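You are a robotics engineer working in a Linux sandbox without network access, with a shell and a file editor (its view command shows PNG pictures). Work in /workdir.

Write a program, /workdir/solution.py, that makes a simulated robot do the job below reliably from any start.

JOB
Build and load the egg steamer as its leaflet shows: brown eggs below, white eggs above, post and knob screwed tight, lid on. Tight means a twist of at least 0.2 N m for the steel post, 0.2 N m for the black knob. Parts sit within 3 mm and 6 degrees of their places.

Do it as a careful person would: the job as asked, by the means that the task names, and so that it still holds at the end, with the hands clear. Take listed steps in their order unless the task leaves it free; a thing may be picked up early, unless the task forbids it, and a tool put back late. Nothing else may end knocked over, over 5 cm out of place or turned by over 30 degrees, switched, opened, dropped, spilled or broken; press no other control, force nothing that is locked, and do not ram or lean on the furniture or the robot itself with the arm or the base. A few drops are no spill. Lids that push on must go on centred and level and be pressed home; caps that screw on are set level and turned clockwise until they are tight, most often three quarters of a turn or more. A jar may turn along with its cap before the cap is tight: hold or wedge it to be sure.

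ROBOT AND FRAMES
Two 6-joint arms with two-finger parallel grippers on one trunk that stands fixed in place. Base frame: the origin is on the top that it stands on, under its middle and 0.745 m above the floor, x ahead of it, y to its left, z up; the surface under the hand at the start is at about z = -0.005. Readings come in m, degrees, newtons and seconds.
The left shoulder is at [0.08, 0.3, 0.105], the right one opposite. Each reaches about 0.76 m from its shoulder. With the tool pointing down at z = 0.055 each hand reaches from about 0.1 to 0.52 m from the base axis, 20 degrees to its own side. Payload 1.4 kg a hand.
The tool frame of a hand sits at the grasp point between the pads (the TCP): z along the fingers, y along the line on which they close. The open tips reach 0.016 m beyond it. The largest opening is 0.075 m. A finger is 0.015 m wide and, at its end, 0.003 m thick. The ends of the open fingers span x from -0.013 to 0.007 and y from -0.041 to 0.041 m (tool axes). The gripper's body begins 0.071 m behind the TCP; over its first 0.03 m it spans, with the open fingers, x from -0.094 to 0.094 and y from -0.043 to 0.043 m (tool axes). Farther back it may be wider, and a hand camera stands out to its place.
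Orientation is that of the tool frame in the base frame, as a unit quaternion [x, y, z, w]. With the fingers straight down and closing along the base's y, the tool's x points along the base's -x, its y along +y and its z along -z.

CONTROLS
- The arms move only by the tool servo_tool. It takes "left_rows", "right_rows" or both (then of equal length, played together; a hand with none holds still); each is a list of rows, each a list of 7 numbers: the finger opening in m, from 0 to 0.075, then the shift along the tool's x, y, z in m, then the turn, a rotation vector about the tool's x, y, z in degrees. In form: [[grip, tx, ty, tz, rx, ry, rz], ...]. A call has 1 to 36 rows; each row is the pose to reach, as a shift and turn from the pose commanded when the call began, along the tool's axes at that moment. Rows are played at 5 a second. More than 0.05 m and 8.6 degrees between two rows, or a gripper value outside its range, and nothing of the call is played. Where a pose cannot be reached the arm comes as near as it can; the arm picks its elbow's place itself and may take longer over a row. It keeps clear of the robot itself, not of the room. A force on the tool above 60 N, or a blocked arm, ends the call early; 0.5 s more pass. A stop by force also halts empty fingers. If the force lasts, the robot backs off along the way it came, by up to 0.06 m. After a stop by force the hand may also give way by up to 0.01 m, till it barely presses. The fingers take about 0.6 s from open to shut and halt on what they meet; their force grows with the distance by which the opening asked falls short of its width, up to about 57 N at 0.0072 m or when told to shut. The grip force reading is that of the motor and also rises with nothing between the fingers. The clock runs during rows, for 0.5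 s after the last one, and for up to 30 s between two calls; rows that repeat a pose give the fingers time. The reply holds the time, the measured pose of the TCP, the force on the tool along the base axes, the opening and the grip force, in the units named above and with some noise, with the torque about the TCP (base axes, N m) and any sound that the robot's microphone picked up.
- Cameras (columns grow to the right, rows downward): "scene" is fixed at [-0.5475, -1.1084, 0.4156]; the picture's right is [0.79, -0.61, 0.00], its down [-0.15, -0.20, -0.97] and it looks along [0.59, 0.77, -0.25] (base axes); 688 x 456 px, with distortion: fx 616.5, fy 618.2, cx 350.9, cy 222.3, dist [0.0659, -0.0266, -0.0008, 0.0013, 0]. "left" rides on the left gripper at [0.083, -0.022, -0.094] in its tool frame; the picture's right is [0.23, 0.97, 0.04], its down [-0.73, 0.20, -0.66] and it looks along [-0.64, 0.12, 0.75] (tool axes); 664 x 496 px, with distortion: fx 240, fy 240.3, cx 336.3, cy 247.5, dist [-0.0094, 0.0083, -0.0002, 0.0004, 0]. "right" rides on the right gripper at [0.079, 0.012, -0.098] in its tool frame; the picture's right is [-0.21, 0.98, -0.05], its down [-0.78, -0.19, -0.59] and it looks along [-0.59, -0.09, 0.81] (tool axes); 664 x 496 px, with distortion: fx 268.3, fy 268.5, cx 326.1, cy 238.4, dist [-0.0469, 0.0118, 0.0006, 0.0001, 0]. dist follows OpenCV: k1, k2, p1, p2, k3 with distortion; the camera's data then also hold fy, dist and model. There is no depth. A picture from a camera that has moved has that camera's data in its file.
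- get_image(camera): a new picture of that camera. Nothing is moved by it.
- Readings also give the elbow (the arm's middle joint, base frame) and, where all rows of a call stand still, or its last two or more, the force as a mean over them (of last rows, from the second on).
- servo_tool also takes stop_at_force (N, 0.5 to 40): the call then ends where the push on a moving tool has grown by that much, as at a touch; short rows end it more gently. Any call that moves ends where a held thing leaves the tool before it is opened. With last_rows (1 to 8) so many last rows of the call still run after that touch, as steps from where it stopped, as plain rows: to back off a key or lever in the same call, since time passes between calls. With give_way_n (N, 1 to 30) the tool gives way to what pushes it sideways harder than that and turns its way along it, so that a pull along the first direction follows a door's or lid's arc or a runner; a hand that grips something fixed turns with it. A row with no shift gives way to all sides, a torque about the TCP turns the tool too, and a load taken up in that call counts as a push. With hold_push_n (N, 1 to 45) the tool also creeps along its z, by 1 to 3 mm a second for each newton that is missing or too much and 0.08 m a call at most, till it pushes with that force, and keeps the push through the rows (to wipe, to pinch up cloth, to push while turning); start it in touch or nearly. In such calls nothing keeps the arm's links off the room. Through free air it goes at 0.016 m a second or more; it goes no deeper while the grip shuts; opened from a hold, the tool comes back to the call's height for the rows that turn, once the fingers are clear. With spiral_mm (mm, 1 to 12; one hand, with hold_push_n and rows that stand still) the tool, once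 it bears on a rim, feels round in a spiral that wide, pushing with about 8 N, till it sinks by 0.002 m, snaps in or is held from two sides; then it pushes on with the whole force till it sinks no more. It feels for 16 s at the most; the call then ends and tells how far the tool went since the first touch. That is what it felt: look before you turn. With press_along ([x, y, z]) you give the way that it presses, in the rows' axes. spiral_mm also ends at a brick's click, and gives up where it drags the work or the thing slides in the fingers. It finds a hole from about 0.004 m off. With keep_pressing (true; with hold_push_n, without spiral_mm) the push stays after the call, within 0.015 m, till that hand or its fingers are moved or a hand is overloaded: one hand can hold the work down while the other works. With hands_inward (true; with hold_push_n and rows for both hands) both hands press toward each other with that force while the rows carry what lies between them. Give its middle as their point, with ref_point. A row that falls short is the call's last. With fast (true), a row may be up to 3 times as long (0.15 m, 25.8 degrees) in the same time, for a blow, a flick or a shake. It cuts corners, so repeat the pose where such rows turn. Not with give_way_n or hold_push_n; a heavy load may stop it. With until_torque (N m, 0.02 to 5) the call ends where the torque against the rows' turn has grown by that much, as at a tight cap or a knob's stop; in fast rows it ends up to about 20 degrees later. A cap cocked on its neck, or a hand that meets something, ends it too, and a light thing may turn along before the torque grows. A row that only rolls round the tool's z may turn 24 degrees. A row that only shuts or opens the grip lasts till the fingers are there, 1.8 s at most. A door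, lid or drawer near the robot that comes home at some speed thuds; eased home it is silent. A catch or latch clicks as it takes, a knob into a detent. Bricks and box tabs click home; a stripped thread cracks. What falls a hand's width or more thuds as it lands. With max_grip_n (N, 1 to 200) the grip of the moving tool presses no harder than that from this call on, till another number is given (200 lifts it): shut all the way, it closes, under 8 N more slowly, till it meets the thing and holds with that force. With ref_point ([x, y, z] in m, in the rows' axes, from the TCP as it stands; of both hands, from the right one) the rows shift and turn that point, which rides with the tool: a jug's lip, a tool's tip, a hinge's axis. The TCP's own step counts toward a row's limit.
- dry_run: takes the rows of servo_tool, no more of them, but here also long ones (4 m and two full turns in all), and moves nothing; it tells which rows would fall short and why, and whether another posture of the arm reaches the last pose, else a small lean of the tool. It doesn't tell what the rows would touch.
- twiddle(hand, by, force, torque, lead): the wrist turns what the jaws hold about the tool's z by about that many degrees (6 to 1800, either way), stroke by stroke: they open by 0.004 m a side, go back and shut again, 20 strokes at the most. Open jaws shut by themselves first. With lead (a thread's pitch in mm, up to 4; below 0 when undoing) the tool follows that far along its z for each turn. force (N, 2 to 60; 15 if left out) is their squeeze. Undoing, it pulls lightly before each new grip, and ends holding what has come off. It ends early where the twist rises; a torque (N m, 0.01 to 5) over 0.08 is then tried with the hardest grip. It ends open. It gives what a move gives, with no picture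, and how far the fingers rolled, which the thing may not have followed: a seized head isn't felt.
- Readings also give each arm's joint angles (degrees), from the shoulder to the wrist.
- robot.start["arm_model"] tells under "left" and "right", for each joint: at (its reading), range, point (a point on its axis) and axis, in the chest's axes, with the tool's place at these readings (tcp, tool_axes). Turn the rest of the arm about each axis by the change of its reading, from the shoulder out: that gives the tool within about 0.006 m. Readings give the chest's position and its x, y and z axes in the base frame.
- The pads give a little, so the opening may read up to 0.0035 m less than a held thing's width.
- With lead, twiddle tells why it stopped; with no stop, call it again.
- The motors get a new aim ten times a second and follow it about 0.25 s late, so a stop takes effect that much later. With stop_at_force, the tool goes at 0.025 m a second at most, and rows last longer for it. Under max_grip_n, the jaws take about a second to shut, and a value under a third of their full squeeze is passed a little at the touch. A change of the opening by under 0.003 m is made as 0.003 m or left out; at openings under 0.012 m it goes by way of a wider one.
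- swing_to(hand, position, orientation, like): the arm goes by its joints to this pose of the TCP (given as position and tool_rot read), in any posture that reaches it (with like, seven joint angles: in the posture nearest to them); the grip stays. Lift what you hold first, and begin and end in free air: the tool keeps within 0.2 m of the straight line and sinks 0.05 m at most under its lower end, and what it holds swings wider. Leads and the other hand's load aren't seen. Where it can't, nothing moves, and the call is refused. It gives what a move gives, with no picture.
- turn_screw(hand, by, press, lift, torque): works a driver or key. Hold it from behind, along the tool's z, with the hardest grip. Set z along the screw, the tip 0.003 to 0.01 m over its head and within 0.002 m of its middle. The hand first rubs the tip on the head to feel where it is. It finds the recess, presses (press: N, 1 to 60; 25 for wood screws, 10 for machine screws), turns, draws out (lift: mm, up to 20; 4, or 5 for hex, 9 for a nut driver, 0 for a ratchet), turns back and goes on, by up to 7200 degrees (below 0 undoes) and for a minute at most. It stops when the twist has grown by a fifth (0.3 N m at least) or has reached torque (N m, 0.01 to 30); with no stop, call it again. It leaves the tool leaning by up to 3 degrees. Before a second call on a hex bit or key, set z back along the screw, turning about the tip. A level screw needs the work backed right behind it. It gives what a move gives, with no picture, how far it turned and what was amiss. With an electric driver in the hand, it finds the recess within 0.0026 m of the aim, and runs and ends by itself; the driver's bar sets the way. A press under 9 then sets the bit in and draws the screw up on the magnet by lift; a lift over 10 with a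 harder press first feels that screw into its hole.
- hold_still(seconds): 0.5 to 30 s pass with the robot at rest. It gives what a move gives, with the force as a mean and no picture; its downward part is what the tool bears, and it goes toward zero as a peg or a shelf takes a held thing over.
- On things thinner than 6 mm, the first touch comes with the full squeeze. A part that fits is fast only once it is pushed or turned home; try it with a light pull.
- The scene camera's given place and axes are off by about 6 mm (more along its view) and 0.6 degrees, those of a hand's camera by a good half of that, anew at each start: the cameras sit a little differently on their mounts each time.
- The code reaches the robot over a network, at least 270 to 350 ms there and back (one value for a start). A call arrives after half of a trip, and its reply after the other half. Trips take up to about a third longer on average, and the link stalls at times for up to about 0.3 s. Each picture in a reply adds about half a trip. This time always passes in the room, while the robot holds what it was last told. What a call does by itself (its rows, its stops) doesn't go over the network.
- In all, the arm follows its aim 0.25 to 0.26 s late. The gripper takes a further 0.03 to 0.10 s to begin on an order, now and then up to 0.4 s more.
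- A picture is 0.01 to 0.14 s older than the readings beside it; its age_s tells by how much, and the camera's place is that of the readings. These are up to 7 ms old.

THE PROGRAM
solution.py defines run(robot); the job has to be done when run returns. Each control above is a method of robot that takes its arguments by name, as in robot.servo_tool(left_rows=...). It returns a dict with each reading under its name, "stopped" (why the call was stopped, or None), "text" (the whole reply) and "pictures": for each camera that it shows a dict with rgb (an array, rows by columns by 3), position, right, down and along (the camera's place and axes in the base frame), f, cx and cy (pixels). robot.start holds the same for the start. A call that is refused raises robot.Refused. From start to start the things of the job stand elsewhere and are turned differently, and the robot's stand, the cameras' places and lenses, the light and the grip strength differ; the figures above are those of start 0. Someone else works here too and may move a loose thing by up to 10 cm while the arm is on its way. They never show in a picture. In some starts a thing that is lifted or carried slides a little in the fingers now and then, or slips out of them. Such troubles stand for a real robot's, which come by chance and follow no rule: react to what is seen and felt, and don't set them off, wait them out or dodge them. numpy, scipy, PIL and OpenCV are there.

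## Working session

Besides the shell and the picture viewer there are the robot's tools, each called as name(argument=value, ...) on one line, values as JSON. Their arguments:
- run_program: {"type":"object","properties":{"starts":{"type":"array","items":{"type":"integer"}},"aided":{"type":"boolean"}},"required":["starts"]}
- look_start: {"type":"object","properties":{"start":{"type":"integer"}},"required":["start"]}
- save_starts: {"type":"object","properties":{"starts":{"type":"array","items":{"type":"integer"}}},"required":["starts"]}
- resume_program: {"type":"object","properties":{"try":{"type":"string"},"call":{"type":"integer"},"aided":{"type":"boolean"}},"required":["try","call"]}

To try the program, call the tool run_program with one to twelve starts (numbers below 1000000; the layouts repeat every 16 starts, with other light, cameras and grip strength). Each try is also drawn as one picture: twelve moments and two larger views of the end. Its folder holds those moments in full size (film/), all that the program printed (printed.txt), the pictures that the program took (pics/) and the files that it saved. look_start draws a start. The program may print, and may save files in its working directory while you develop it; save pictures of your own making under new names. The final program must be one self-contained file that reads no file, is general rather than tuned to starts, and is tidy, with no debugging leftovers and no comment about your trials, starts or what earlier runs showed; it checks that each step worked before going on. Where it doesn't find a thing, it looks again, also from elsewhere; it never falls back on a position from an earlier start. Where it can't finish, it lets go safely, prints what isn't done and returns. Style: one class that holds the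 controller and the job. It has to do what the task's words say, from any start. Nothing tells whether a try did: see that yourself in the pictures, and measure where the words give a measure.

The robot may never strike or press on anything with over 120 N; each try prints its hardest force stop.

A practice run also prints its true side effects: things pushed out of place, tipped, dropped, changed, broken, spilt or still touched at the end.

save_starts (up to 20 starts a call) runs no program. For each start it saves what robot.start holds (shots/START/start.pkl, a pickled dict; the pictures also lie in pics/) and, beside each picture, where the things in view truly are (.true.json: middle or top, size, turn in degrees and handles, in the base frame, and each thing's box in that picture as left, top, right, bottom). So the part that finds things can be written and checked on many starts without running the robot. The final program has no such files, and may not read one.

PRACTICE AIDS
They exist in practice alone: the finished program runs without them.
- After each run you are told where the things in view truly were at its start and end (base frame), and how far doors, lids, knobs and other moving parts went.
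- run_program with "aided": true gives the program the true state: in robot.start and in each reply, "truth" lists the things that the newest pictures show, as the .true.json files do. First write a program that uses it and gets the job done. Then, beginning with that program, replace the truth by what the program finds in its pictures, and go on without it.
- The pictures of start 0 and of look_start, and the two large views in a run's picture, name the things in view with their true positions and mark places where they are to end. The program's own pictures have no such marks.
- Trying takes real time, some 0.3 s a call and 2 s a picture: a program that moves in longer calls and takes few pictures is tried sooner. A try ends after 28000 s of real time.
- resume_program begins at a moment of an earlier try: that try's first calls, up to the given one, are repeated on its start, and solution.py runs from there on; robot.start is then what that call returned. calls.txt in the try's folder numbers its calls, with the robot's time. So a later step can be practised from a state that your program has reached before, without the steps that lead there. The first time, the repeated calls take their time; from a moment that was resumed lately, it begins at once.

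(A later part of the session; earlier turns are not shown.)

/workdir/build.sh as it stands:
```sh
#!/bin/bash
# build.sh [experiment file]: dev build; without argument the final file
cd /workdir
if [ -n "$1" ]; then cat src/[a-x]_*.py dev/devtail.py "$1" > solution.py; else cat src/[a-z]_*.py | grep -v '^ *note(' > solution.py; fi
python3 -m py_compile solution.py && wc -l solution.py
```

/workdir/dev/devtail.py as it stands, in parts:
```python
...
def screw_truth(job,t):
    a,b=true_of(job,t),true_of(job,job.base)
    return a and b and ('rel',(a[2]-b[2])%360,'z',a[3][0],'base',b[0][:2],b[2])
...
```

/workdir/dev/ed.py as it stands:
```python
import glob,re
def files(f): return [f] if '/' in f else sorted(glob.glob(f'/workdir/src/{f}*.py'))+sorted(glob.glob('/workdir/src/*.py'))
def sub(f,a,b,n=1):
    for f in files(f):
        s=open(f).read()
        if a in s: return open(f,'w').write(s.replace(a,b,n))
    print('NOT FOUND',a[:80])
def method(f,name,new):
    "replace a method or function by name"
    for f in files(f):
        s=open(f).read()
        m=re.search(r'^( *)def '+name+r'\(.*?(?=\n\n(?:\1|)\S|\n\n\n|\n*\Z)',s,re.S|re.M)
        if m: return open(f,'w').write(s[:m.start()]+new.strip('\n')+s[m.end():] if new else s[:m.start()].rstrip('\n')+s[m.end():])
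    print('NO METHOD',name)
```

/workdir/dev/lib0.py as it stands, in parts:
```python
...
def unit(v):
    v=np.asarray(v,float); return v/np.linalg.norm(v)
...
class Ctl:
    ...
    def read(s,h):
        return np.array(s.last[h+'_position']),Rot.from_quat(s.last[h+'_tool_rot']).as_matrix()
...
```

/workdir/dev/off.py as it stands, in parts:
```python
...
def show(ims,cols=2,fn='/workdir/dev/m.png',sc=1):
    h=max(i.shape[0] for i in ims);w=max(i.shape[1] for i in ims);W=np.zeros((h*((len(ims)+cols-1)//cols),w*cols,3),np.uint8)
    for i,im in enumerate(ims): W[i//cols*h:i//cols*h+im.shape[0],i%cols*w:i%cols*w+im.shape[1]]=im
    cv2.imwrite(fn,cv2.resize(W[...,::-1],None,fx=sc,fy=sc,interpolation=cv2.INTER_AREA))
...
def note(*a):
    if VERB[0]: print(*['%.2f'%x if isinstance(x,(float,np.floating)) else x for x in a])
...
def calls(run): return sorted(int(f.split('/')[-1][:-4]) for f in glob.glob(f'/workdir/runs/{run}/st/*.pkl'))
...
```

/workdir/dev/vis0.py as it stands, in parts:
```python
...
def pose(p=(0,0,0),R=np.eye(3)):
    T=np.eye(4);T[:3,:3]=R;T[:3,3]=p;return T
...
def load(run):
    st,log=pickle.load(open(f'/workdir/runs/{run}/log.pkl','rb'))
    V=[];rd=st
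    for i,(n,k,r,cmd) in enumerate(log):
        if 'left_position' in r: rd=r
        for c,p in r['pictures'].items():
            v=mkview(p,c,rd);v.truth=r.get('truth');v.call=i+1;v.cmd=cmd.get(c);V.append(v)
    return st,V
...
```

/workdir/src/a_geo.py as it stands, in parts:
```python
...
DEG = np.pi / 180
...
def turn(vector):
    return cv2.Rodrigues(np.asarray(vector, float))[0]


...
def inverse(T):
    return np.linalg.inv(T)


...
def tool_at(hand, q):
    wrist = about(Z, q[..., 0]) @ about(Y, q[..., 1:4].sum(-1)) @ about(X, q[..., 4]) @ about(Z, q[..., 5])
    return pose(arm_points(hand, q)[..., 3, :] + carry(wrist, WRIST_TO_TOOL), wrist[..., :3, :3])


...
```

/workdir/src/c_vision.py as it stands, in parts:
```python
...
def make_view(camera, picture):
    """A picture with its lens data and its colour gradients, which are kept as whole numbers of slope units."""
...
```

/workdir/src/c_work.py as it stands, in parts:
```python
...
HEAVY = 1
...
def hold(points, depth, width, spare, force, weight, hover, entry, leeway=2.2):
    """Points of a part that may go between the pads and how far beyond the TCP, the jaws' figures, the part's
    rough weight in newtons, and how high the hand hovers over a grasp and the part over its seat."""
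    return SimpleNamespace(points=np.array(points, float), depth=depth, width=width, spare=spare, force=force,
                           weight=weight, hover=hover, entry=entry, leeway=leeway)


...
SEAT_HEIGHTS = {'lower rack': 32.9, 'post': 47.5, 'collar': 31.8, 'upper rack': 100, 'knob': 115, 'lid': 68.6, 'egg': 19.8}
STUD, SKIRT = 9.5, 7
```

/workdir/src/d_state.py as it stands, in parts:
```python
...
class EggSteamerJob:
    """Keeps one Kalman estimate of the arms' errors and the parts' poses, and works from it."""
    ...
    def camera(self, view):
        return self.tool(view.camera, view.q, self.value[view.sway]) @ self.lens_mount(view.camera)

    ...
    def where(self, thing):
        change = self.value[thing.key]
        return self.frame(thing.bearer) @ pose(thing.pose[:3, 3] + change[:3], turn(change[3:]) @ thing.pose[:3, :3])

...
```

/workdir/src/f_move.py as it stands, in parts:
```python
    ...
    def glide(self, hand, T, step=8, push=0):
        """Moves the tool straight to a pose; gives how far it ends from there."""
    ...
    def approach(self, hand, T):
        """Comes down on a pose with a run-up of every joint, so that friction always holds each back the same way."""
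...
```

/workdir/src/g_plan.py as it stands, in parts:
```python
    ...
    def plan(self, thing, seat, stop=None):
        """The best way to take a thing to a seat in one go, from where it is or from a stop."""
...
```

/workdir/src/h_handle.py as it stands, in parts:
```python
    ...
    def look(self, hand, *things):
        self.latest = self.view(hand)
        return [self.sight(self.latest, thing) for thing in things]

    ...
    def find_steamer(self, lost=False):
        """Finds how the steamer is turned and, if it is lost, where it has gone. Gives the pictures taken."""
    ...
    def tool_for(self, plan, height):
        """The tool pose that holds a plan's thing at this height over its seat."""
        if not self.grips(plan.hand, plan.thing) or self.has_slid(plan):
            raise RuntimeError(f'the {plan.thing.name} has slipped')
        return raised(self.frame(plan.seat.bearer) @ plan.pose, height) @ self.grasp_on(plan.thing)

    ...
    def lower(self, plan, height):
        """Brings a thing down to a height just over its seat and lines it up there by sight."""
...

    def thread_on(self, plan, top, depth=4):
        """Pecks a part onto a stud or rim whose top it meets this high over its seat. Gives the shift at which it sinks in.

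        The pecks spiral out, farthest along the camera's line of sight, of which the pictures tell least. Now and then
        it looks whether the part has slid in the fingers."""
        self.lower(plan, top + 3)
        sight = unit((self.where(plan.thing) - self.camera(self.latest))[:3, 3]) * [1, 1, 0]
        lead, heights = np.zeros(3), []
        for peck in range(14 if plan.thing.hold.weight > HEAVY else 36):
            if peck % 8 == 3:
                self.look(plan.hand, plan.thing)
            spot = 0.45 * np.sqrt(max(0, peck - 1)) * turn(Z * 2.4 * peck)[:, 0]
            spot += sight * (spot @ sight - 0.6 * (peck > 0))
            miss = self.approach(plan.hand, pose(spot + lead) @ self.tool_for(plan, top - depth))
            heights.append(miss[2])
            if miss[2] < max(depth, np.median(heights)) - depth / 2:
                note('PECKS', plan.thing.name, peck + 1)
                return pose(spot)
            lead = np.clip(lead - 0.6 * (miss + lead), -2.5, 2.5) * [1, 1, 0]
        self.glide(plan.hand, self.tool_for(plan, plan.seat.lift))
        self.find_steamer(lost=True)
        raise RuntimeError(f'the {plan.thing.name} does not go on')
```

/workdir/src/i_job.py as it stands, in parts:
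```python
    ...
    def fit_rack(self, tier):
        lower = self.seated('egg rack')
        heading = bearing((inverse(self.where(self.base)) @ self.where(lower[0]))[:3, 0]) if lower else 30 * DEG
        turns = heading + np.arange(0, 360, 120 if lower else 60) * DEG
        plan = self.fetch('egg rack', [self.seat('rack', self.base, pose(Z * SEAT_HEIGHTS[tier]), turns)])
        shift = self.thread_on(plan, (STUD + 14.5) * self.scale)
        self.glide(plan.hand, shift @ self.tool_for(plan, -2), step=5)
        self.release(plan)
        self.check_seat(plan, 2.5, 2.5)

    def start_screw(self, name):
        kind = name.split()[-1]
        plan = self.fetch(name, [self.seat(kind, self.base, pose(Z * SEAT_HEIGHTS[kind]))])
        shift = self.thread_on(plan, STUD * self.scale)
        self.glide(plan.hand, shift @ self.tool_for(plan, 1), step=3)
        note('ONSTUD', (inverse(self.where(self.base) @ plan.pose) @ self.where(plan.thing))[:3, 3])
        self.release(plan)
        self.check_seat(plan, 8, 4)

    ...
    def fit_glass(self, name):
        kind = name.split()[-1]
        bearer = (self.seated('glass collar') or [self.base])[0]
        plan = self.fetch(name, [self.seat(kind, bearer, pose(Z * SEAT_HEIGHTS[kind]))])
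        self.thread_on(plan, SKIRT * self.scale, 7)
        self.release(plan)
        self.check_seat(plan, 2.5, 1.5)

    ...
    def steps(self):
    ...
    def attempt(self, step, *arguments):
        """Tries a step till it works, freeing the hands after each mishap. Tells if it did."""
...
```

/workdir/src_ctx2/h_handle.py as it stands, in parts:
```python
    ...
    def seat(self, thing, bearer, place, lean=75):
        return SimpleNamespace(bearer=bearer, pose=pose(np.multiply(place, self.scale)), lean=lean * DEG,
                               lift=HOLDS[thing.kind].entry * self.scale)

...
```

View /workdir/runs/062_start610/film.png

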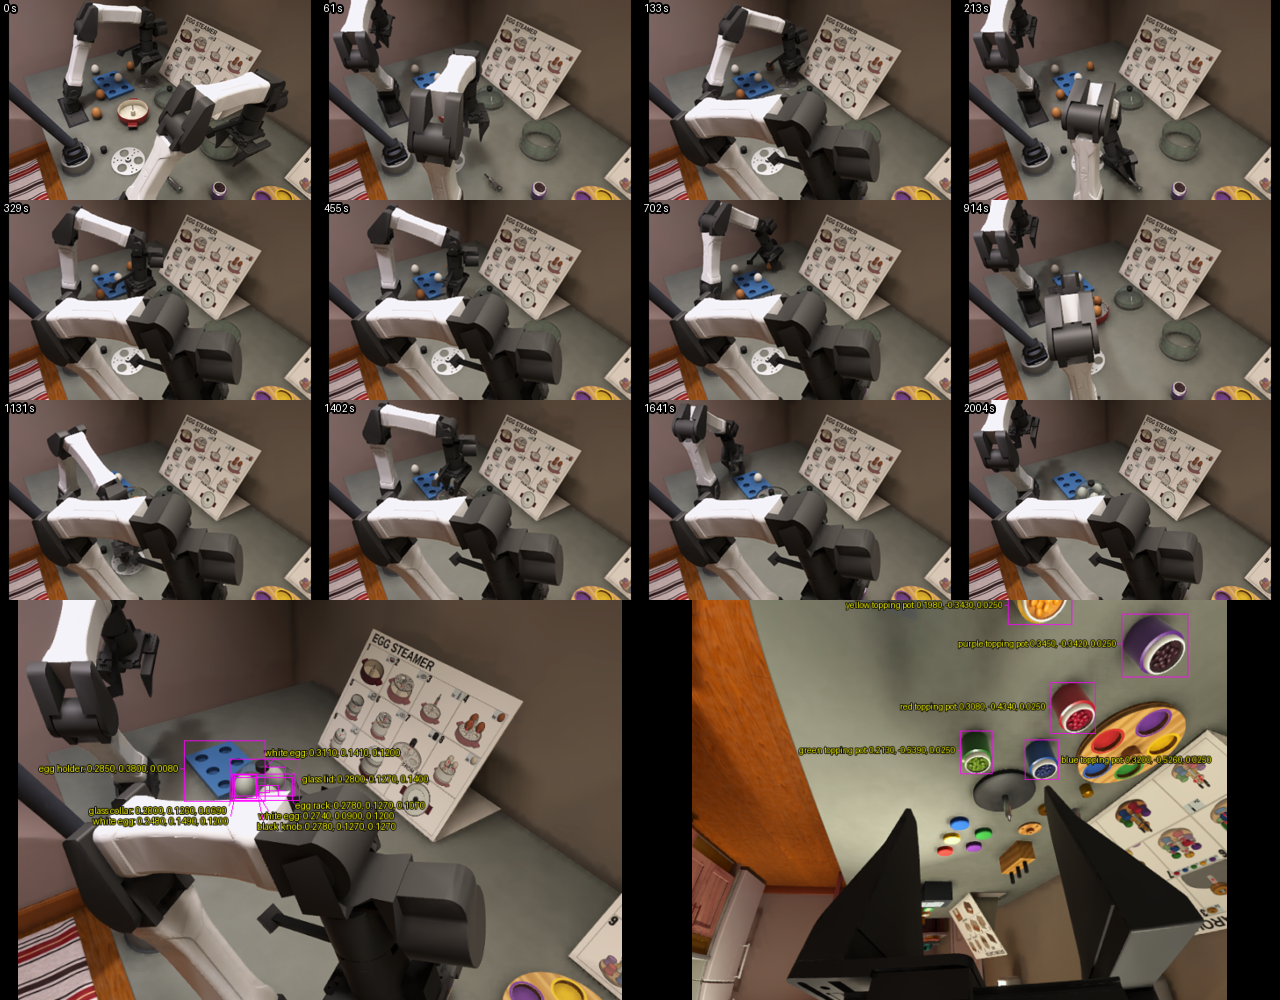

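```bash
cd /workdir; ls runs/062_start610 runs/062_start610/film; grep -c -i refus runs/062_*/calls.txt; tail -n 3 runs/062_start610/calls.txt; grep -n swing_to runs/062_start610/calls.txt
```

```text
runs/062_start610:
calls.txt
film
film.png
pics
printed.txt
solution.py

runs/062_start610/film:
00_0s.png
01_61s.png
02_133s.png
03_213s.png
04_329s.png
05_455s.png
06_702s.png
07_914s.png
08_1131s.png
09_1402s.png
10_1641s.png
11_2004s.png
runs/062_start608/calls.txt:0
runs/062_start609/calls.txt:0
runs/062_start610/calls.txt:0
runs/062_start611/calls.txt:0
runs/062_start612/calls.txt:0
runs/062_start613/calls.txt:0
851 1995.8 s servo_tool
852 1998.0 s servo_tool
853 2003.7 s servo_tool
1:1 1.7 s swing_to
2:2 2.7 s swing_to
455:455 991.6 s swing_to
641:641 1545.6 s swing_to
```

run_program(starts=[614,615,616,617,618])

```text
start 614: the program ran to its end; ended at 2767 s after 1028 calls; force stops 0; side effects: none; picture: runs/063_start614/film.png
truly, at the start (base frame, m): steamer base middle [0.285, -0.093, 0.025], turned -85.0 degrees; egg rack middle [0.266, -0.394, 0.003], turned -91.0 degrees; glass collar middle [0.47, -0.22, 0.035], turned 105.0 degrees; egg rack middle [0.413, 0.141, 0.003], turned 176.0 degrees; glass lid middle [0.447, -0.053, 0.036], turned 99.0 degrees; brown egg middle [0.415, 0.249, 0.023], turned -81.0 degrees; brown egg middle [0.34, 0.329, 0.023], turned -17.0 degrees; brown egg middle [0.077, 0.09, 0.023], turned -95.0 degrees; white egg middle [0.165, 0.309, 0.023], turned -166.0 degrees; white egg middle [0.336, 0.23, 0.023], turned -68.0 degrees; white egg middle [0.102, -0.117, 0.023], turned -68.0 degrees; steel post middle [0.624, -0.291, 0.005], turned 143.0 degrees; black knob middle [0.408, -0.375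, 0.008], turned 44.0 degrees; egg holder middle [0.233, 0.159, 0.004], turned -79.0 degrees; purple topping pot middle [0.396, -0.56, 0.02], turned 79.0 degrees; yellow topping pot middle [0.297, -0.561, 0.02], turned 147.0 degrees
truly, at the end (base frame, m): steamer base middle [0.284, -0.096, 0.025], turned -87.0 degrees; egg rack middle [0.284, -0.097, 0.037], turned -27.0 degrees; glass collar middle [0.284, -0.096, 0.068], turned 118.0 degrees; egg rack middle [0.284, -0.097, 0.107], turned 82.0 degrees; glass lid middle [0.284, -0.096, 0.141], turned 89.0 degrees; brown egg middle [0.267, -0.131, 0.05], turned -137.0 degrees; white egg middle [0.27, -0.062, 0.12], turned -150.0 degrees; white egg middle [0.261, -0.127, 0.12], turned -72.0 degrees; white egg middle [0.321, -0.102, 0.12], turned -168.0 degrees; black knob middle [0.284, -0.096, 0.128], turned 45.0 degrees; yellow topping pot middle [0.297, -0.561, 0.02], turned 147.0 degrees; purple topping pot middle [0.396, -0.56, 0.02], turned 79.0 degrees; egg holder middle [0.233, 0.159, 0.004], turned -79.0 degrees; red topping pot middle [0.348, -0.656, 0.02], turned 93.0 degrees; green topping pot middle [0.326, -0.731, 0.02], turned 127.0 degrees
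Trouble: no steel post is to be seen
Trouble: the right hand was stopped: stopped in row 7 (right hand): the held thing left the tool; the commanded pose is now the measured one
Trouble: the right hand was stopped: stopped in row 7 (right hand): the held thing left the tool; the commanded pose is now the measured one
The steamer is built and loaded.

start 615: the program ran to its end; ended at 1910 s after 843 calls; force stops 0; side effects: none; picture: runs/063_start615/film.png
truly, at the start (base frame, m): steamer base middle [0.302, 0.025, 0.026], turned -68.0 degrees; egg rack middle [0.227, -0.244, 0.005], turned -88.0 degrees; glass collar middle [0.478, -0.044, 0.035], turned -73.0 degrees; egg rack middle [0.391, 0.25, 0.005], turned -78.0 degrees; glass lid middle [0.472, -0.238, 0.036], turned 95.0 degrees; brown egg middle [0.169, -0.008, 0.024], turned -80.0 degrees; brown egg middle [0.307, 0.38, 0.024], turned -73.0 degrees; brown egg middle [0.1, 0.001, 0.024], turned -144.0 degrees; white egg middle [0.142, 0.388, 0.024], turned -133.0 degrees; white egg middle [0.488, 0.307, 0.024], turned 115.0 degrees; white egg middle [0.478, 0.07, 0.024], turned 73.0 degrees; black knob middle [0.377, -0.403, 0.01], turned -154.0 degrees; yellow topping pot middle [0.365, -0.461, 0.023], turned 114.0 degrees; egg holder middle [0.233, 0.236, 0.006], turned 106.0 degrees; purple topping pot middle [0.492, -0.458, 0.023], turned 151.0 degrees; red topping pot middle [0.323, -0.541, 0.023], turned 157.0 degrees
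truly, at the end (base frame, m): steamer base middle [0.302, 0.025, 0.026], turned -69.0 degrees; egg rack middle [0.302, 0.025, 0.102], turned -30.0 degrees; glass collar middle [0.301, 0.026, 0.065], turned -90.0 degrees; egg rack middle [0.301, 0.026, 0.037], turned -137.0 degrees; glass lid middle [0.301, 0.027, 0.133], turned 135.0 degrees; brown egg middle [0.291, -0.008, 0.049], turned -76.0 degrees; brown egg middle [0.336, 0.034, 0.049], turned -102.0 degrees; brown egg middle [0.277, 0.052, 0.049], turned -20.0 degrees; white egg middle [0.284, -0.006, 0.114], turned 82.0 degrees; white egg middle [0.285, 0.055, 0.113], turned 81.0 degrees; white egg middle [0.337, 0.025, 0.114], turned 88.0 degrees; steel post middle [0.302, 0.025, 0.081], turned 48.0 degrees; black knob middle [0.302, 0.025, 0.121], turned 59.0 degrees; red topping pot middle [0.323, -0.541, 0.023], turned 157.0 degrees; egg holder middle [0.233, 0.236, 0.006], turned 106.0 degrees; yellow topping pot middle [0.365, -0.461, 0.023], turned 114.0 degrees
The steamer is built and loaded.

start 616: the program ran to its end; ended at 4401 s after 1410 calls; force stops 0; side effects: none; picture: runs/063_start616/film.png
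truly, at the start (base frame, m): steamer base middle [0.234, -0.109, 0.028], turned -11.0 degrees; egg rack middle [0.211, -0.343, 0.007], turned -93.0 degrees; glass collar middle [0.413, -0.12, 0.037], turned 97.0 degrees; egg rack middle [0.505, 0.151, 0.007], turned -86.0 degrees; glass lid middle [0.37, -0.345, 0.038], turned -122.0 degrees; brown egg middle [0.343, 0.374, 0.02], turned -13.0 degrees; brown egg middle [0.082, 0.076, 0.026], turned 3.0 degrees; brown egg middle [0.234, 0.415, 0.02], turned 57.0 degrees; white egg middle [0.462, 0.028, 0.026], turned -114.0 degrees; white egg middle [0.353, -0.044, 0.02], turned 174.0 degrees; white egg middle [0.13, 0.187, 0.026], turned 11.0 degrees; steel post middle [0.265, -0.486, 0.008], turned -37.0 degrees; black knob middle [0.091, -0.485, 0.011], turned -176.0 degrees; egg holder middle [0.309, 0.136, 0.007], turned -108.0 degrees; egg steamer leaflet middle [0.638, -0.183, 0.142], turned -101.0 degrees; purple topping pot middle [0.21, -0.587, 0.024], turned 103.0 degrees
truly, at the end (base frame, m): steamer base middle [0.219, -0.114, 0.028], turned -61.0 degrees; egg rack middle [0.219, -0.114, 0.039], turned -61.0 degrees; glass collar middle [0.219, -0.113, 0.069], turned 113.0 degrees; egg rack middle [0.219, -0.114, 0.106], turned 179.0 degrees; glass lid middle [0.37, -0.345, 0.038], turned -122.0 degrees; brown egg middle [0.186, -0.132, 0.052], turned 165.0 degrees; brown egg middle [0.25, -0.133, 0.052], turned -101.0 degrees; brown egg middle [0.219, -0.077, 0.052], turned 162.0 degrees; white egg middle [0.462, 0.028, 0.026], turned -114.0 degrees; white egg middle [0.353, -0.044, 0.02], turned 174.0 degrees; white egg middle [0.13, 0.187, 0.026], turned 11.0 degrees; steel post middle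 [0.219, -0.114, 0.085], turned 85.0 degrees; black knob middle [0.188, -0.15, 0.113], turned -34.0 degrees; yellow topping pot middle [0.096, -0.549, 0.024], turned 46.0 degrees; purple topping pot middle [0.21, -0.587, 0.024], turned 103.0 degrees; red topping pot middle [0.071, -0.623, 0.024], turned 61.0 degrees
Trouble: the black knob does not sit in its place
Trouble: no black knob is to be seen
Trouble: no black knob is to be seen
Trouble: no black knob is to be seen
Trouble: no black knob is to be seen
Trouble: no black knob is to be seen
Trouble: no black knob is to be seen
Trouble: no black knob is to be seen
Trouble: no black knob is to be seen
Not done: setting the knob on the post, tightening the knob, finding the upper rack's holes, a white egg, a white egg, a white egg, standing the white eggs upright, the lid

start 617: the program ran to its end; ended at 1991 s after 821 calls; force stops 0; side effects: none; picture: runs/063_start617/film.png
truly, at the start (base frame, m): steamer base middle [0.209, 0.04, 0.03], turned -12.0 degrees; egg rack middle [0.144, -0.14, 0.007], turned 126.0 degrees; glass collar middle [0.444, -0.209, 0.04], turned -78.0 degrees; egg rack middle [0.422, 0.285, 0.007], turned -72.0 degrees; glass lid middle [0.404, 0.096, 0.042], turned -146.0 degrees; brown egg middle [0.247, 0.509, 0.028], turned 22.0 degrees; brown egg middle [0.226, 0.189, 0.028], turned 3.0 degrees; brown egg middle [0.37, 0.48, 0.028], turned 52.0 degrees; white egg middle [0.114, 0.474, 0.028], turned 158.0 degrees; white egg middle [0.036, 0.166, 0.028], turned 109.0 degrees; white egg middle [0.251, 0.263, 0.036], turned -32.0 degrees; steel post middle [0.207, -0.26, 0.009], turned -15.0 degrees; black knob middle [0.487, -0.046, 0.012],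 turned 174.0 degrees; bamboo turntable middle [0.44, -0.404, 0.016], turned -22.0 degrees; egg holder middle [0.234, 0.345, 0.007], turned -105.0 degrees; purple topping pot middle [0.263, -0.444, 0.023], turned 54.0 degrees
truly, at the end (base frame, m): steamer base middle [0.211, 0.042, 0.03], turned -20.0 degrees; egg rack middle [0.21, 0.043, 0.117], turned 88.0 degrees; glass collar middle [0.21, 0.042, 0.076], turned -31.0 degrees; egg rack middle [0.211, 0.043, 0.043], turned -140.0 degrees; glass lid middle [0.21, 0.042, 0.154], turned -146.0 degrees; white egg middle [0.189, 0.008, 0.131], turned -54.0 degrees; white egg middle [0.251, 0.041, 0.131], turned -131.0 degrees; white egg middle [0.192, 0.079, 0.131], turned -37.0 degrees; black knob middle [0.211, 0.042, 0.14], turned -146.0 degrees; yellow topping pot middle [0.156, -0.38, 0.023], turned 141.0 degrees; red topping pot middle [0.202, -0.476, 0.023], turned 103.0 degrees; purple topping pot middle [0.263, -0.444, 0.023], turned 54.0 degrees; egg holder middle [0.234, 0.345, 0.007], turned -105.0 degrees; green topping pot middle [0.225, -0.562, 0.023], turned 113.0 degrees; blue topping pot middle [0.289, -0.534, 0.023], turned 73.0 degrees; carousel base middle [0.281, -0.682, 0.034], turned -88.0 degrees
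The steamer is built and loaded.

start 618: the program ran to its end; ended at 1908 s after 842 calls; force stops 0; side effects: none; picture: runs/063_start618/film.png
truly, at the start (base frame, m): 
truly, at the end (base frame, m): steamer base middle [0.269, -0.214, 0.024], turned -84.0 degrees; egg rack middle [0.269, -0.214, 0.037], turned -24.0 degrees; glass collar middle [0.269, -0.213, 0.069], turned 125.0 degrees; egg rack middle [0.27, -0.214, 0.111], turned -153.0 degrees; glass lid middle [0.269, -0.213, 0.147], turned 53.0 degrees; brown egg middle [0.245, -0.181, 0.051], turned -84.0 degrees; brown egg middle [0.309, -0.209, 0.051], turned 28.0 degrees; brown egg middle [0.252, -0.251, 0.051], turned 142.0 degrees; white egg middle [0.31, -0.216, 0.125], turned 39.0 degrees; white egg middle [0.251, -0.178, 0.125], turned 137.0 degrees; white egg middle [0.248, -0.248, 0.125], turned -117.0 degrees; steel post middle [0.269, -0.214, 0.088], turned -142.0 degrees; black knob middle [0.269, -0.214, 0.133], turned -140.0 degrees; yellow topping pot middle [0.152, -0.65, 0.018], turned 46.0 degrees; red topping pot middle [0.175, -0.716, 0.018], turned 126.0 degrees; purple topping pot middle [0.274, -0.688, 0.018], turned 81.0 degrees
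The steamer is built and loaded.
```

```bash
cd /workdir; python3 - <<'E'
import glob
L=[l.split() for l in open('runs/063_start616/calls.txt')]
F=sorted(glob.glob('runs/063_start616/pics/*.png'),key=lambda f:int(f.split('/')[-1].split('_')[0]))
I=[l for l in L if l[3]=='get_image'];print(len(I),len(F),F[:5])
import json
for l,f in zip(I,F[-len(I):]):
    if 560<int(l[0])<860: print(l[0],l[1],f.split('/')[-1],[round(x*1000) for x in json.load(open(f[:-3]+'json'))['position']],end=' | ')
print([(l[0],l[3]) for l in L if l[3] not in('get_image','servo_tool')])
E
```

```text
405 408 ['runs/063_start616/pics/000_scene.png', 'runs/063_start616/pics/000_left.png', 'runs/063_start616/pics/000_right.png', 'runs/063_start616/pics/006_left.png', 'runs/063_start616/pics/009_left.png']
563 1417.5 619_left.png [177, 27, 124] | 568 1426.5 624_left.png [176, 28, 160] | 570 1429.3 626_left.png [174, 30, 132] | 576 1438.8 632_left.png [177, 30, 115] | 582 1448.4 638_left.png [176, 31, 155] | 584 1452.7 640_left.png [256, 46, 114] | 588 1470.2 645_right.png [212, -319, 98] | 590 1478.7 647_right.png [45, -120, 114] | 592 1486.0 649_right.png [153, -191, 116] | 594 1491.7 651_right.png [254, -145, 226] | 596 1495.2 653_right.png [267, -134, 160] | 600 1501.4 657_right.png [266, -133, 131] | 607 1514.5 664_right.png [263, -145, 158] | 609 1522.3 666_right.png [79, -163, 266] | 614 1531.2 671_right.png [80, -162, 169] | 624 1549.7 682_right.png [80, -164, 191] | 627 1564.7 685_left.png [372, 171, 169] | 629 1567.9 687_left.png [386, 166, 102] | 634 1575.3 692_left.png [386, 169, 84] | 639 1584.2 697_left.png [386, 169, 92] | 641 1591.2 699_left.png [245, -1, 204] | 646 1598.9 704_left.png [242, -1, 201] | 653 1610.2 711_left.png [243, -4, 197] | 659 1628.7 718_right.png [191, -439, 189] |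 661 1631.9 720_right.png [180, -445, 120] | 665 1637.7 724_right.png [181, -448, 92] | 670 1646.8 729_right.png [181, -447, 121] | 673 1659.0 732_right.png [145, -198, 226] | 677 1665.0 736_right.png [144, -196, 218] | 682 1673.6 741_right.png [142, -200, 211] | 688 1682.4 747_right.png [140, -199, 240] | 690 1685.8 749_right.png [124, -248, 231] | 692 1692.3 751_right.png [186, -64, 266] | 695 1707.0 755_left.png [319, 85, 193] | 698 1722.9 758_right.png [141, -140, 163] | 702 1741.1 762_left.png [158, -42, 162] | 709 1764.2 769_right.png [120, -209, 292] | 711 1767.9 771_right.png [78, -221, 223] | 713 1774.1 773_right.png [276, -370, 135] | 717 1792.8 777_left.png [282, 120, 138] | 719 1799.4 780_left.png [158, -106, 169] | 721 1803.3 782_left.png [228, -27, 160] | 726 1824.2 787_right.png [285, -240, 232] | 730 1842.0 791_left.png [112, 84, 185] | 733 1856.4 794_right.png [38, -169, 234] | 735 1863.6 796_right.png [216, -208, 259] | 740 1884.7 801_left.png [328, 54, 193] | 744 1904.2 806_right.png [268, -356, 154] | 746 1913.7 808_right.png [352, -291, 134] | 748 1919.6 810_right.png [323, -447, 212] | 750 1925.1 812_right.png [453, -300, 177] | 752 1931.3 814_right.png [360, -146, 141] | 755 1946.9 817_left.png [362, 56, 187] | 757 1952.8 819_left.png [449, 320, 161] | 759 1961.0 821_left.png [469, 245, 196] | 761 1967.0 823_left.png [271, 364, 120] | 764 1977.4 826_right.png [237, -307, 263] | 766 1981.0 828_right.png [314, -319, 182] | 768 1989.2 830_right.png [32, -67, 241] | 772 2008.2 835_left.png [189, 56, 214] | 777 2030.4 840_right.png [51, 8, 219] | 779 2038.1 842_right.png [299, -40, 137] | 783 2054.5 846_left.png [162, 321, 249] | 785 2060.6 848_left.png [295, 350, 147] | 788 2072.4 851_right.png [200, -474, 207] | 790 2080.1 853_right.png [383, -281, 205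] | 793 2090.4 856_right.png [249, -344, 147] | 796 2106.3 860_left.png [269, 78, 166] | 798 2111.7 862_left.png [184, 259, 174] | 802 2128.0 866_right.png [268, -36, 193] | 806 2143.5 870_left.png [213, 243, 133] | 808 2148.5 872_left.png [431, 306, 195] | 811 2159.3 875_left.png [79, 119, 149] | 813 2164.0 877_left.png [195, 194, 123] | 817 2182.5 881_right.png [-51, -157, 247] | 819 2187.1 883_right.png [71, -102, 145] | 824 2199.4 888_right.png [148, -54, 265] | 826 2204.2 890_right.png [-24, -128, 173] | 828 2210.3 892_right.png [175, -304, 218] | 830 2217.6 895_right.png [370, -332, 141] | 832 2222.8 897_right.png [467, -230, 170] | 834 2230.0 899_right.png [364, -198, 147] | 836 2234.7 901_right.png [379, 11, 158] | 840 2252.4 905_left.png [364, 120, 194] | 842 2258.7 907_left.png [432, 334, 121] | 844 2264.8 909_left.png [347, 269, 139] | 846 2270.1 911_left.png [333, 486, 211] | 849 2282.6 914_right.png [331, -332, 183] | 851 2290.3 916_right.png [58, -450, 234] | 853 2299.6 918_right.png [155, -150, 212] | 855 2307.7 920_right.png [22, -64, 224] | 858 2323.4 923_left.png [47, 118, 222] | [('1', 'swing_to'), ('2', 'swing_to'), ('43', 'dry_run'), ('74', 'dry_run'), ('310', 'dry_run'), ('313', 'dry_run'), ('314', 'dry_run'), ('315', 'dry_run'), ('316', 'dry_run'), ('336', 'dry_run'), ('339', 'dry_run'), ('340', 'dry_run'), ('341', 'dry_run'), ('342', 'dry_run'), ('378', 'dry_run'), ('446', 'dry_run'), ('657', 'dry_run')]
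```

```bash
cd /workdir/dev; export OMP_NUM_THREADS=1 OPENBLAS_NUM_THREADS=1; cat > t1.py <<'E'
exec(open('off.py').read())
ims=[]
for n in (724,729,732,736,741,747,751,758):
    im=cv2.imread(glob.glob(f'/workdir/runs/063_start616/pics/{n}_*.png')[0])[::-1,::-1,::-1]
    im=(255*(im/255)**.7).astype(np.uint8)
    ims.append(cv2.resize(im[180:400,220:440],None,fx=1.8,fy=1.8,interpolation=cv2.INTER_CUBIC) if n<750 else cv2.resize(im[:,84:580],(396,396)))
show(ims,4)
E
python3 t1.py
```

```text
(no output)
```

View /workdir/dev/m.png

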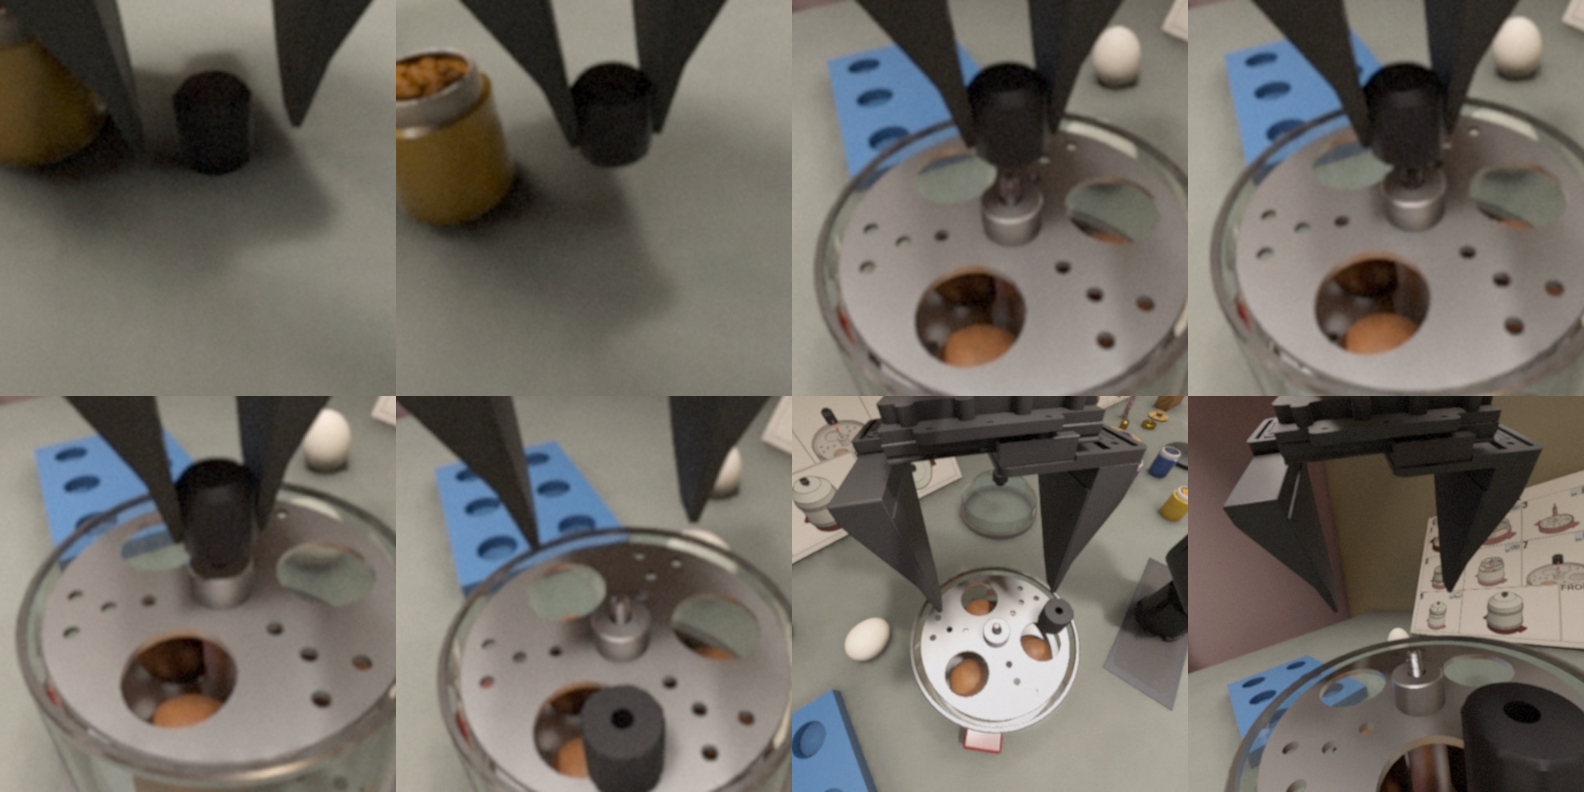

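```bash
cd /workdir/dev; export OMP_NUM_THREADS=1 OPENBLAS_NUM_THREADS=1; cat ../runs/063_start616/pics/741_right.json; echo; cat > t7.py <<'E'
exec(open('off.py').read())
def V(n):
    f=glob.glob(f'/workdir/runs/063_start616/pics/{n:03d}_right.png')[0];P=json.load(open(f[:-3]+'json'));P['rgb']=np.array(Image.open(f).convert('RGB'));return make_view('right',P)
mount=inverse(tool_at('right',np.array([0.4,25.5,73.7,82,0,0])*DEG))@V(0).given
print(mount)
for n in (724,729,732,736,741,747):
    T=V(n).given@inverse(mount);print(n,T[:3,3],T[:3,2])
ims=[]
for n in (732,736,741):
    im=V(n).picture['rgb'][::-1,::-1];im=(255*(im/255)**.45).astype(np.uint8)
    ims.append(cv2.resize(im[200:330,290:390],None,fx=5,fy=5,interpolation=cv2.INTER_CUBIC))
show(ims,3)
E
python3 t7.py; sed -n 672,689p ../runs/063_start616/calls.txt | tr '\n' ';'
```

```text
{"position": [0.1424, -0.2003, 0.2111], "right": [-0.772, 0.6313, 0.0742], "down": [0.3728, 0.3552, 0.8573], "along": [0.5149, 0.6895, -0.5094], "f": 261.1, "cx": 330.8, "cy": 248.4, "fy": 261.0, "dist": [-0.0266, -0.0007, 0.0013, 0.0018, 0], "model": "radial", "age_s": 0.072}
[[ -0.19  -0.76  -0.62  84.87]
 [  0.98  -0.18  -0.07  16.53]
 [ -0.06  -0.62   0.78 -97.49]
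 [  0.     0.     0.     1.  ]]
724 [  77.54 -494.29   27.98] [-0.27 -0.18 -0.94]
729 [  77.77 -493.27   55.89] [-0.27 -0.19 -0.95]
732 [ 218.42 -110.17  163.99] [ 0.21  0.26 -0.94]
736 [ 217.87 -108.74  155.53] [ 0.21  0.27 -0.94]
741 [ 216.64 -112.33  150.01] [ 0.21  0.28 -0.94]
747 [ 214.88 -112.46  178.65] [ 0.22  0.26 -0.94]
672 1658.6 s servo_tool;673 1659.0 s get_image;674 1660.7 s servo_tool;675 1662.6 s servo_tool;676 1664.6 s servo_tool;677 1665.0 s get_image;678 1667.5 s servo_tool;679 1669.5 s servo_tool;680 1671.4 s servo_tool;681 1673.3 s servo_tool;682 1673.6 s get_image;683 1675.9 s servo_tool;684 1677.3 s servo_tool;685 1678.6 s servo_tool;686 1680.3 s servo_tool;687 1682.0 s servo_tool;688 1682.4 s get_image;689 1685.4 s servo_tool;
```

View /workdir/dev/m.png

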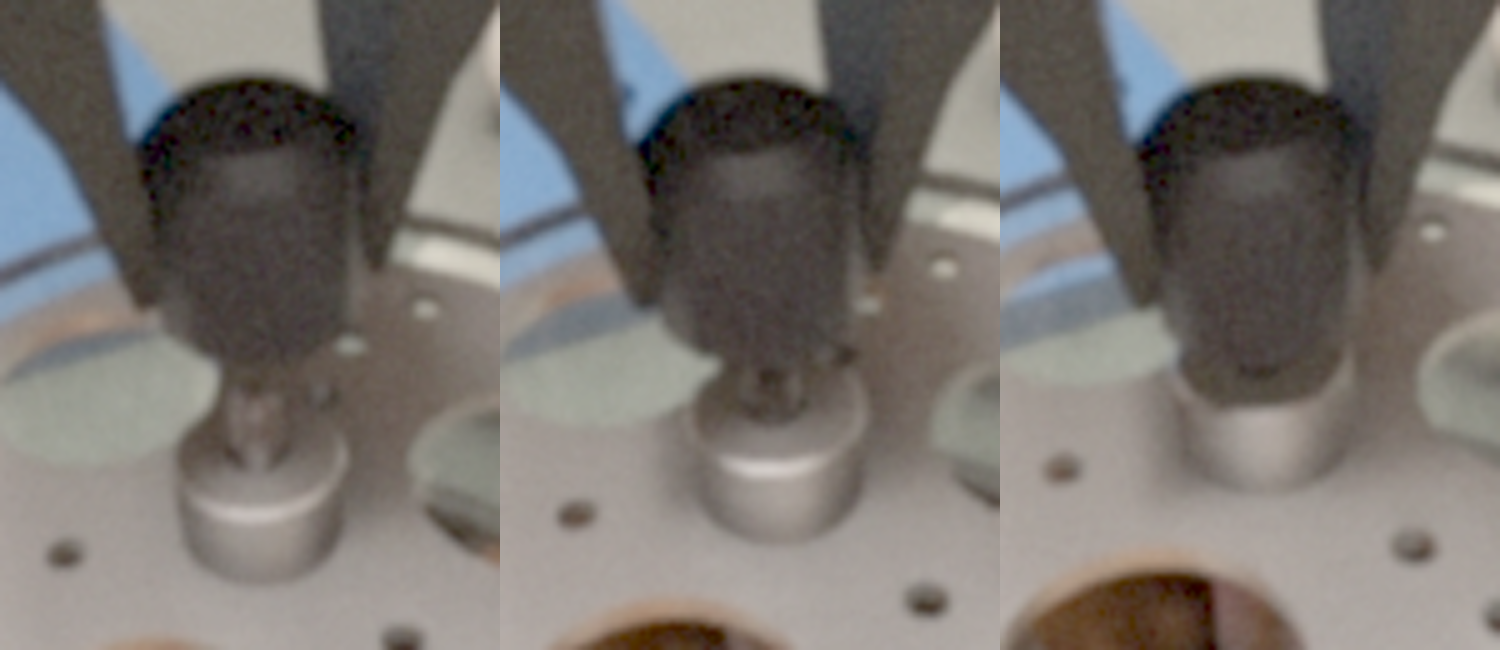

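```bash
cd /workdir; grep -n -E "'(post|knob)': dict" -A3 src/b_shapes.py | cut -c1-170; export OMP_NUM_THREADS=1 OPENBLAS_NUM_THREADS=1; cp -r src src_ctx12; PYTHONPATH=dev python3 - <<'E'
from ed import *
method('h','thread_on','''    def feel_top(self, plan, top):
        """Feels, well off centre, how high over its seat a part meets the top of its stud."""
        for _ in range(4):
            error = self.approach(plan.hand, self.tool_for(plan, top - PECK) @ pose(4.5 * Y))[2] - PECK
            top += error
            note('FELT', plan.thing.name, error, top)
            if abs(error) < 0.8:
                return top
        raise RuntimeError(f'the {plan.thing.name} does not meet its stud')

    def thread_on(self, plan, top, depth=PECK):
        """Pecks a part onto a stud or rim whose top it meets this high over its seat. Gives the shift at which it sinks in.

        The pecks spiral out, farthest along the camera's line of sight, of which the pictures tell least."""
        sight = unit((self.where(plan.thing) - self.camera(self.latest))[:3, 3]) * [1, 1, 0]
        lead, heights, heavy = np.zeros(3), [], plan.thing.hold.weight > HEAVY
        for peck in range(14 if heavy else 36):
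            if heavy and peck % 8 == 3:
                self.look(plan.hand, plan.thing)
            spot = 0.45 * np.sqrt(max(0, peck - 1)) * turn(Z * 2.4 * peck)[:, 0]
            spot += sight * (spot @ sight - 0.6 * (peck > 0))
            miss = self.approach(plan.hand, pose(spot + lead) @ self.tool_for(plan, top - depth))
            heights.append(miss[2])
            if miss[2] < max(depth, np.median(heights)) - depth / 2:
                note('PECKS', plan.thing.name, np.array(heights), peck + 1)
                return pose(spot)
            lead = np.clip(lead - 0.6 * (miss + lead), -2.5, 2.5) * [1, 1, 0]
        note('NOPECK', plan.thing.name, np.array(heights))
        self.glide(plan.hand, self.tool_for(plan, plan.seat.lift))
        self.find_steamer(lost=True)
        raise RuntimeError(f'the {plan.thing.name} does not go on')

    def push_on(self, plan, top, height):
        """Threads a part on its stud, pushes it down toward a height over its seat and checks that it has sunk."""
        self.lower(plan, top + 3)
        top = self.feel_top(plan, top)
        height += self.glide(plan.hand, self.thread_on(plan, top) @ self.tool_for(plan, height), step=4)[2]
        note('SUNK', plan.thing.name, top - height)
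        if height > top - 2:
            raise RuntimeError(f'the {plan.thing.name} is not on its stud')
''')
sub('i',"""        shift = self.thread_on(plan, (STUD + 14.5) * self.scale)
        self.glide(plan.hand, shift @ self.tool_for(plan, -2), step=5)
""","""        self.push_on(plan, (STUD + 14.5) * self.scale, -2)
""")
sub('i',"""        shift = self.thread_on(plan, STUD * self.scale)
        self.glide(plan.hand, shift @ self.tool_for(plan, 1), step=3)
""","""        self.push_on(plan, STUD * self.scale, 1)
""")
sub('i',"""        self.thread_on(plan, SKIRT * self.scale, 7)
""","""        self.lower(plan, SKIRT * self.scale + 3)
        self.thread_on(plan, SKIRT * self.scale, 7)
""")
sub('c_w',"STUD, SKIRT = 9.5, 7","STUD, SKIRT, PECK = 9.5, 7, 4")
E
tail -50 src/h_handle.py | head -12; cat runs/0[4-6]*/notes.txt | grep ONSTUD | sed -E 's/.*\[(.*)\]/\1/' | awk '{printf "%.1f\n",$3}' | sort -n | tr '\n' ' '
```

```text
15:    'post': dict(rings=[(11.05, 0.4, 16), (8.05, 51.9, 12), (2.5, 76.1, 5)],
16-                 flanks=[(8.55, 10, 8.45, 51, 9), (11.45, 3, 8.45, 9, 2), (2.75, 54, 2.75, 75, 5)],
17-                 solids=[(0, 11.4, 0, 4), (0, 8.5, 0, 52), (0, 3, 0, 76)]),
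18:    'knob': dict(rings=[(11.2, 0.3, 20), (11.25, 21.2, 20), (8.6, 24.3, 12)],
19-                 flanks=[(11.15, 1, 11.25, 21, 5)],
20-                 solids=[(0, 11.3, 0, 21.4), (0, 9.1, 0, 24.5)]),
21-    'collar': dict(rings=[(66.2, 74.9, 48), (64.2, 75.3, 48), (70.8, -0.7, 40), (70.8, 9.6, 40), (63.9, 9.4, 40)],
                return self.errand
            self.put_aside(self.errand)
        raise RuntimeError(f'the {name} could not be picked up')

    def put_aside(self, plan):
        self.set_down(plan)
        self.put(plan.thing, plan.seat.bearer, self.frame(plan.seat.bearer) @ plan.pose,
                 resting_spread(plan.thing.kind, tilt(plan.pose) > 0.3))
        plan.thing.studied = False

    def feel_top(self, plan, top):
        """Feels, well off centre, how high over its seat a part meets the top of its stud."""
0.6 1.8 1.9 1.9 2.0 2.0 2.1 2.1 2.3 2.4 2.4 2.5 2.5 2.5 2.5 2.5 2.5 2.6 2.6 2.6 2.6 2.7 2.7 2.7 2.8 2.8 2.9 3.0 3.0 3.0 3.0 3.3 3.5 3.5 3.5 3.7 3.8 3.8 3.8 3.9 4.0 4.0 4.4 4.5 4.5 4.8 4.8 4.8 4.9 4.9 5.0 5.0 5.1 5.2 5.2 5.2 5.3 5.3 5.4 5.5 5.6 5.6 5.6 5.7 5.8 5.8 5.9 6.0 6.0 6.0 6.1 6.1 6.2 6.2 6.2 6.4 6.4 6.4 6.4 6.6 6.7 6.8 6.9 7.0 7.2 9.2 
```

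```bash
cd /workdir; cat > dev/x9.py <<'E'
_push=EggSteamerJob.push_on
def push_on(s,plan,top,height):
    if plan.thing.kind!='rack' and not getattr(plan.thing,'tried',0):
        plan.thing.tried=1
        up=lambda:s.glide(plan.hand,s.tool_for(plan,plan.seat.lift),step=4)
        s.lower(plan,top+3);t=s.feel_top(plan,top);note('TRUE top',screw_truth(s,plan.thing))
        h=height+s.glide(plan.hand,s.tool_for(plan,height)@pose(4.5*Y),step=4)[2];note('SUNK false',plan.thing.name,t-h,screw_truth(s,plan.thing));up()
        for e in(2.5,-2):
            try: _push(s,plan,top+e,height);note('TRUE on',screw_truth(s,plan.thing))
            except RuntimeError as x: note('TROUBLE trial',x)
            up()
    _push(s,plan,top,height);note('TRUE final',screw_truth(s,plan.thing))
EggSteamerJob.push_on=push_on
def experiment(robot):
    job=EggSteamerJob(robot)
    for name,f,*a in job.steps():
        if 'egg' in name or 'holes' in name: continue
        if name=='tightening the knob': break
        note('STEP',name,job.reading['time_s'])
        if not job.attempt(f,*a): print('FAILED',name);break
    job.attempt(job.stand_clear)
E
./build.sh dev/x9.py
```

```text
2307 solution.py
```

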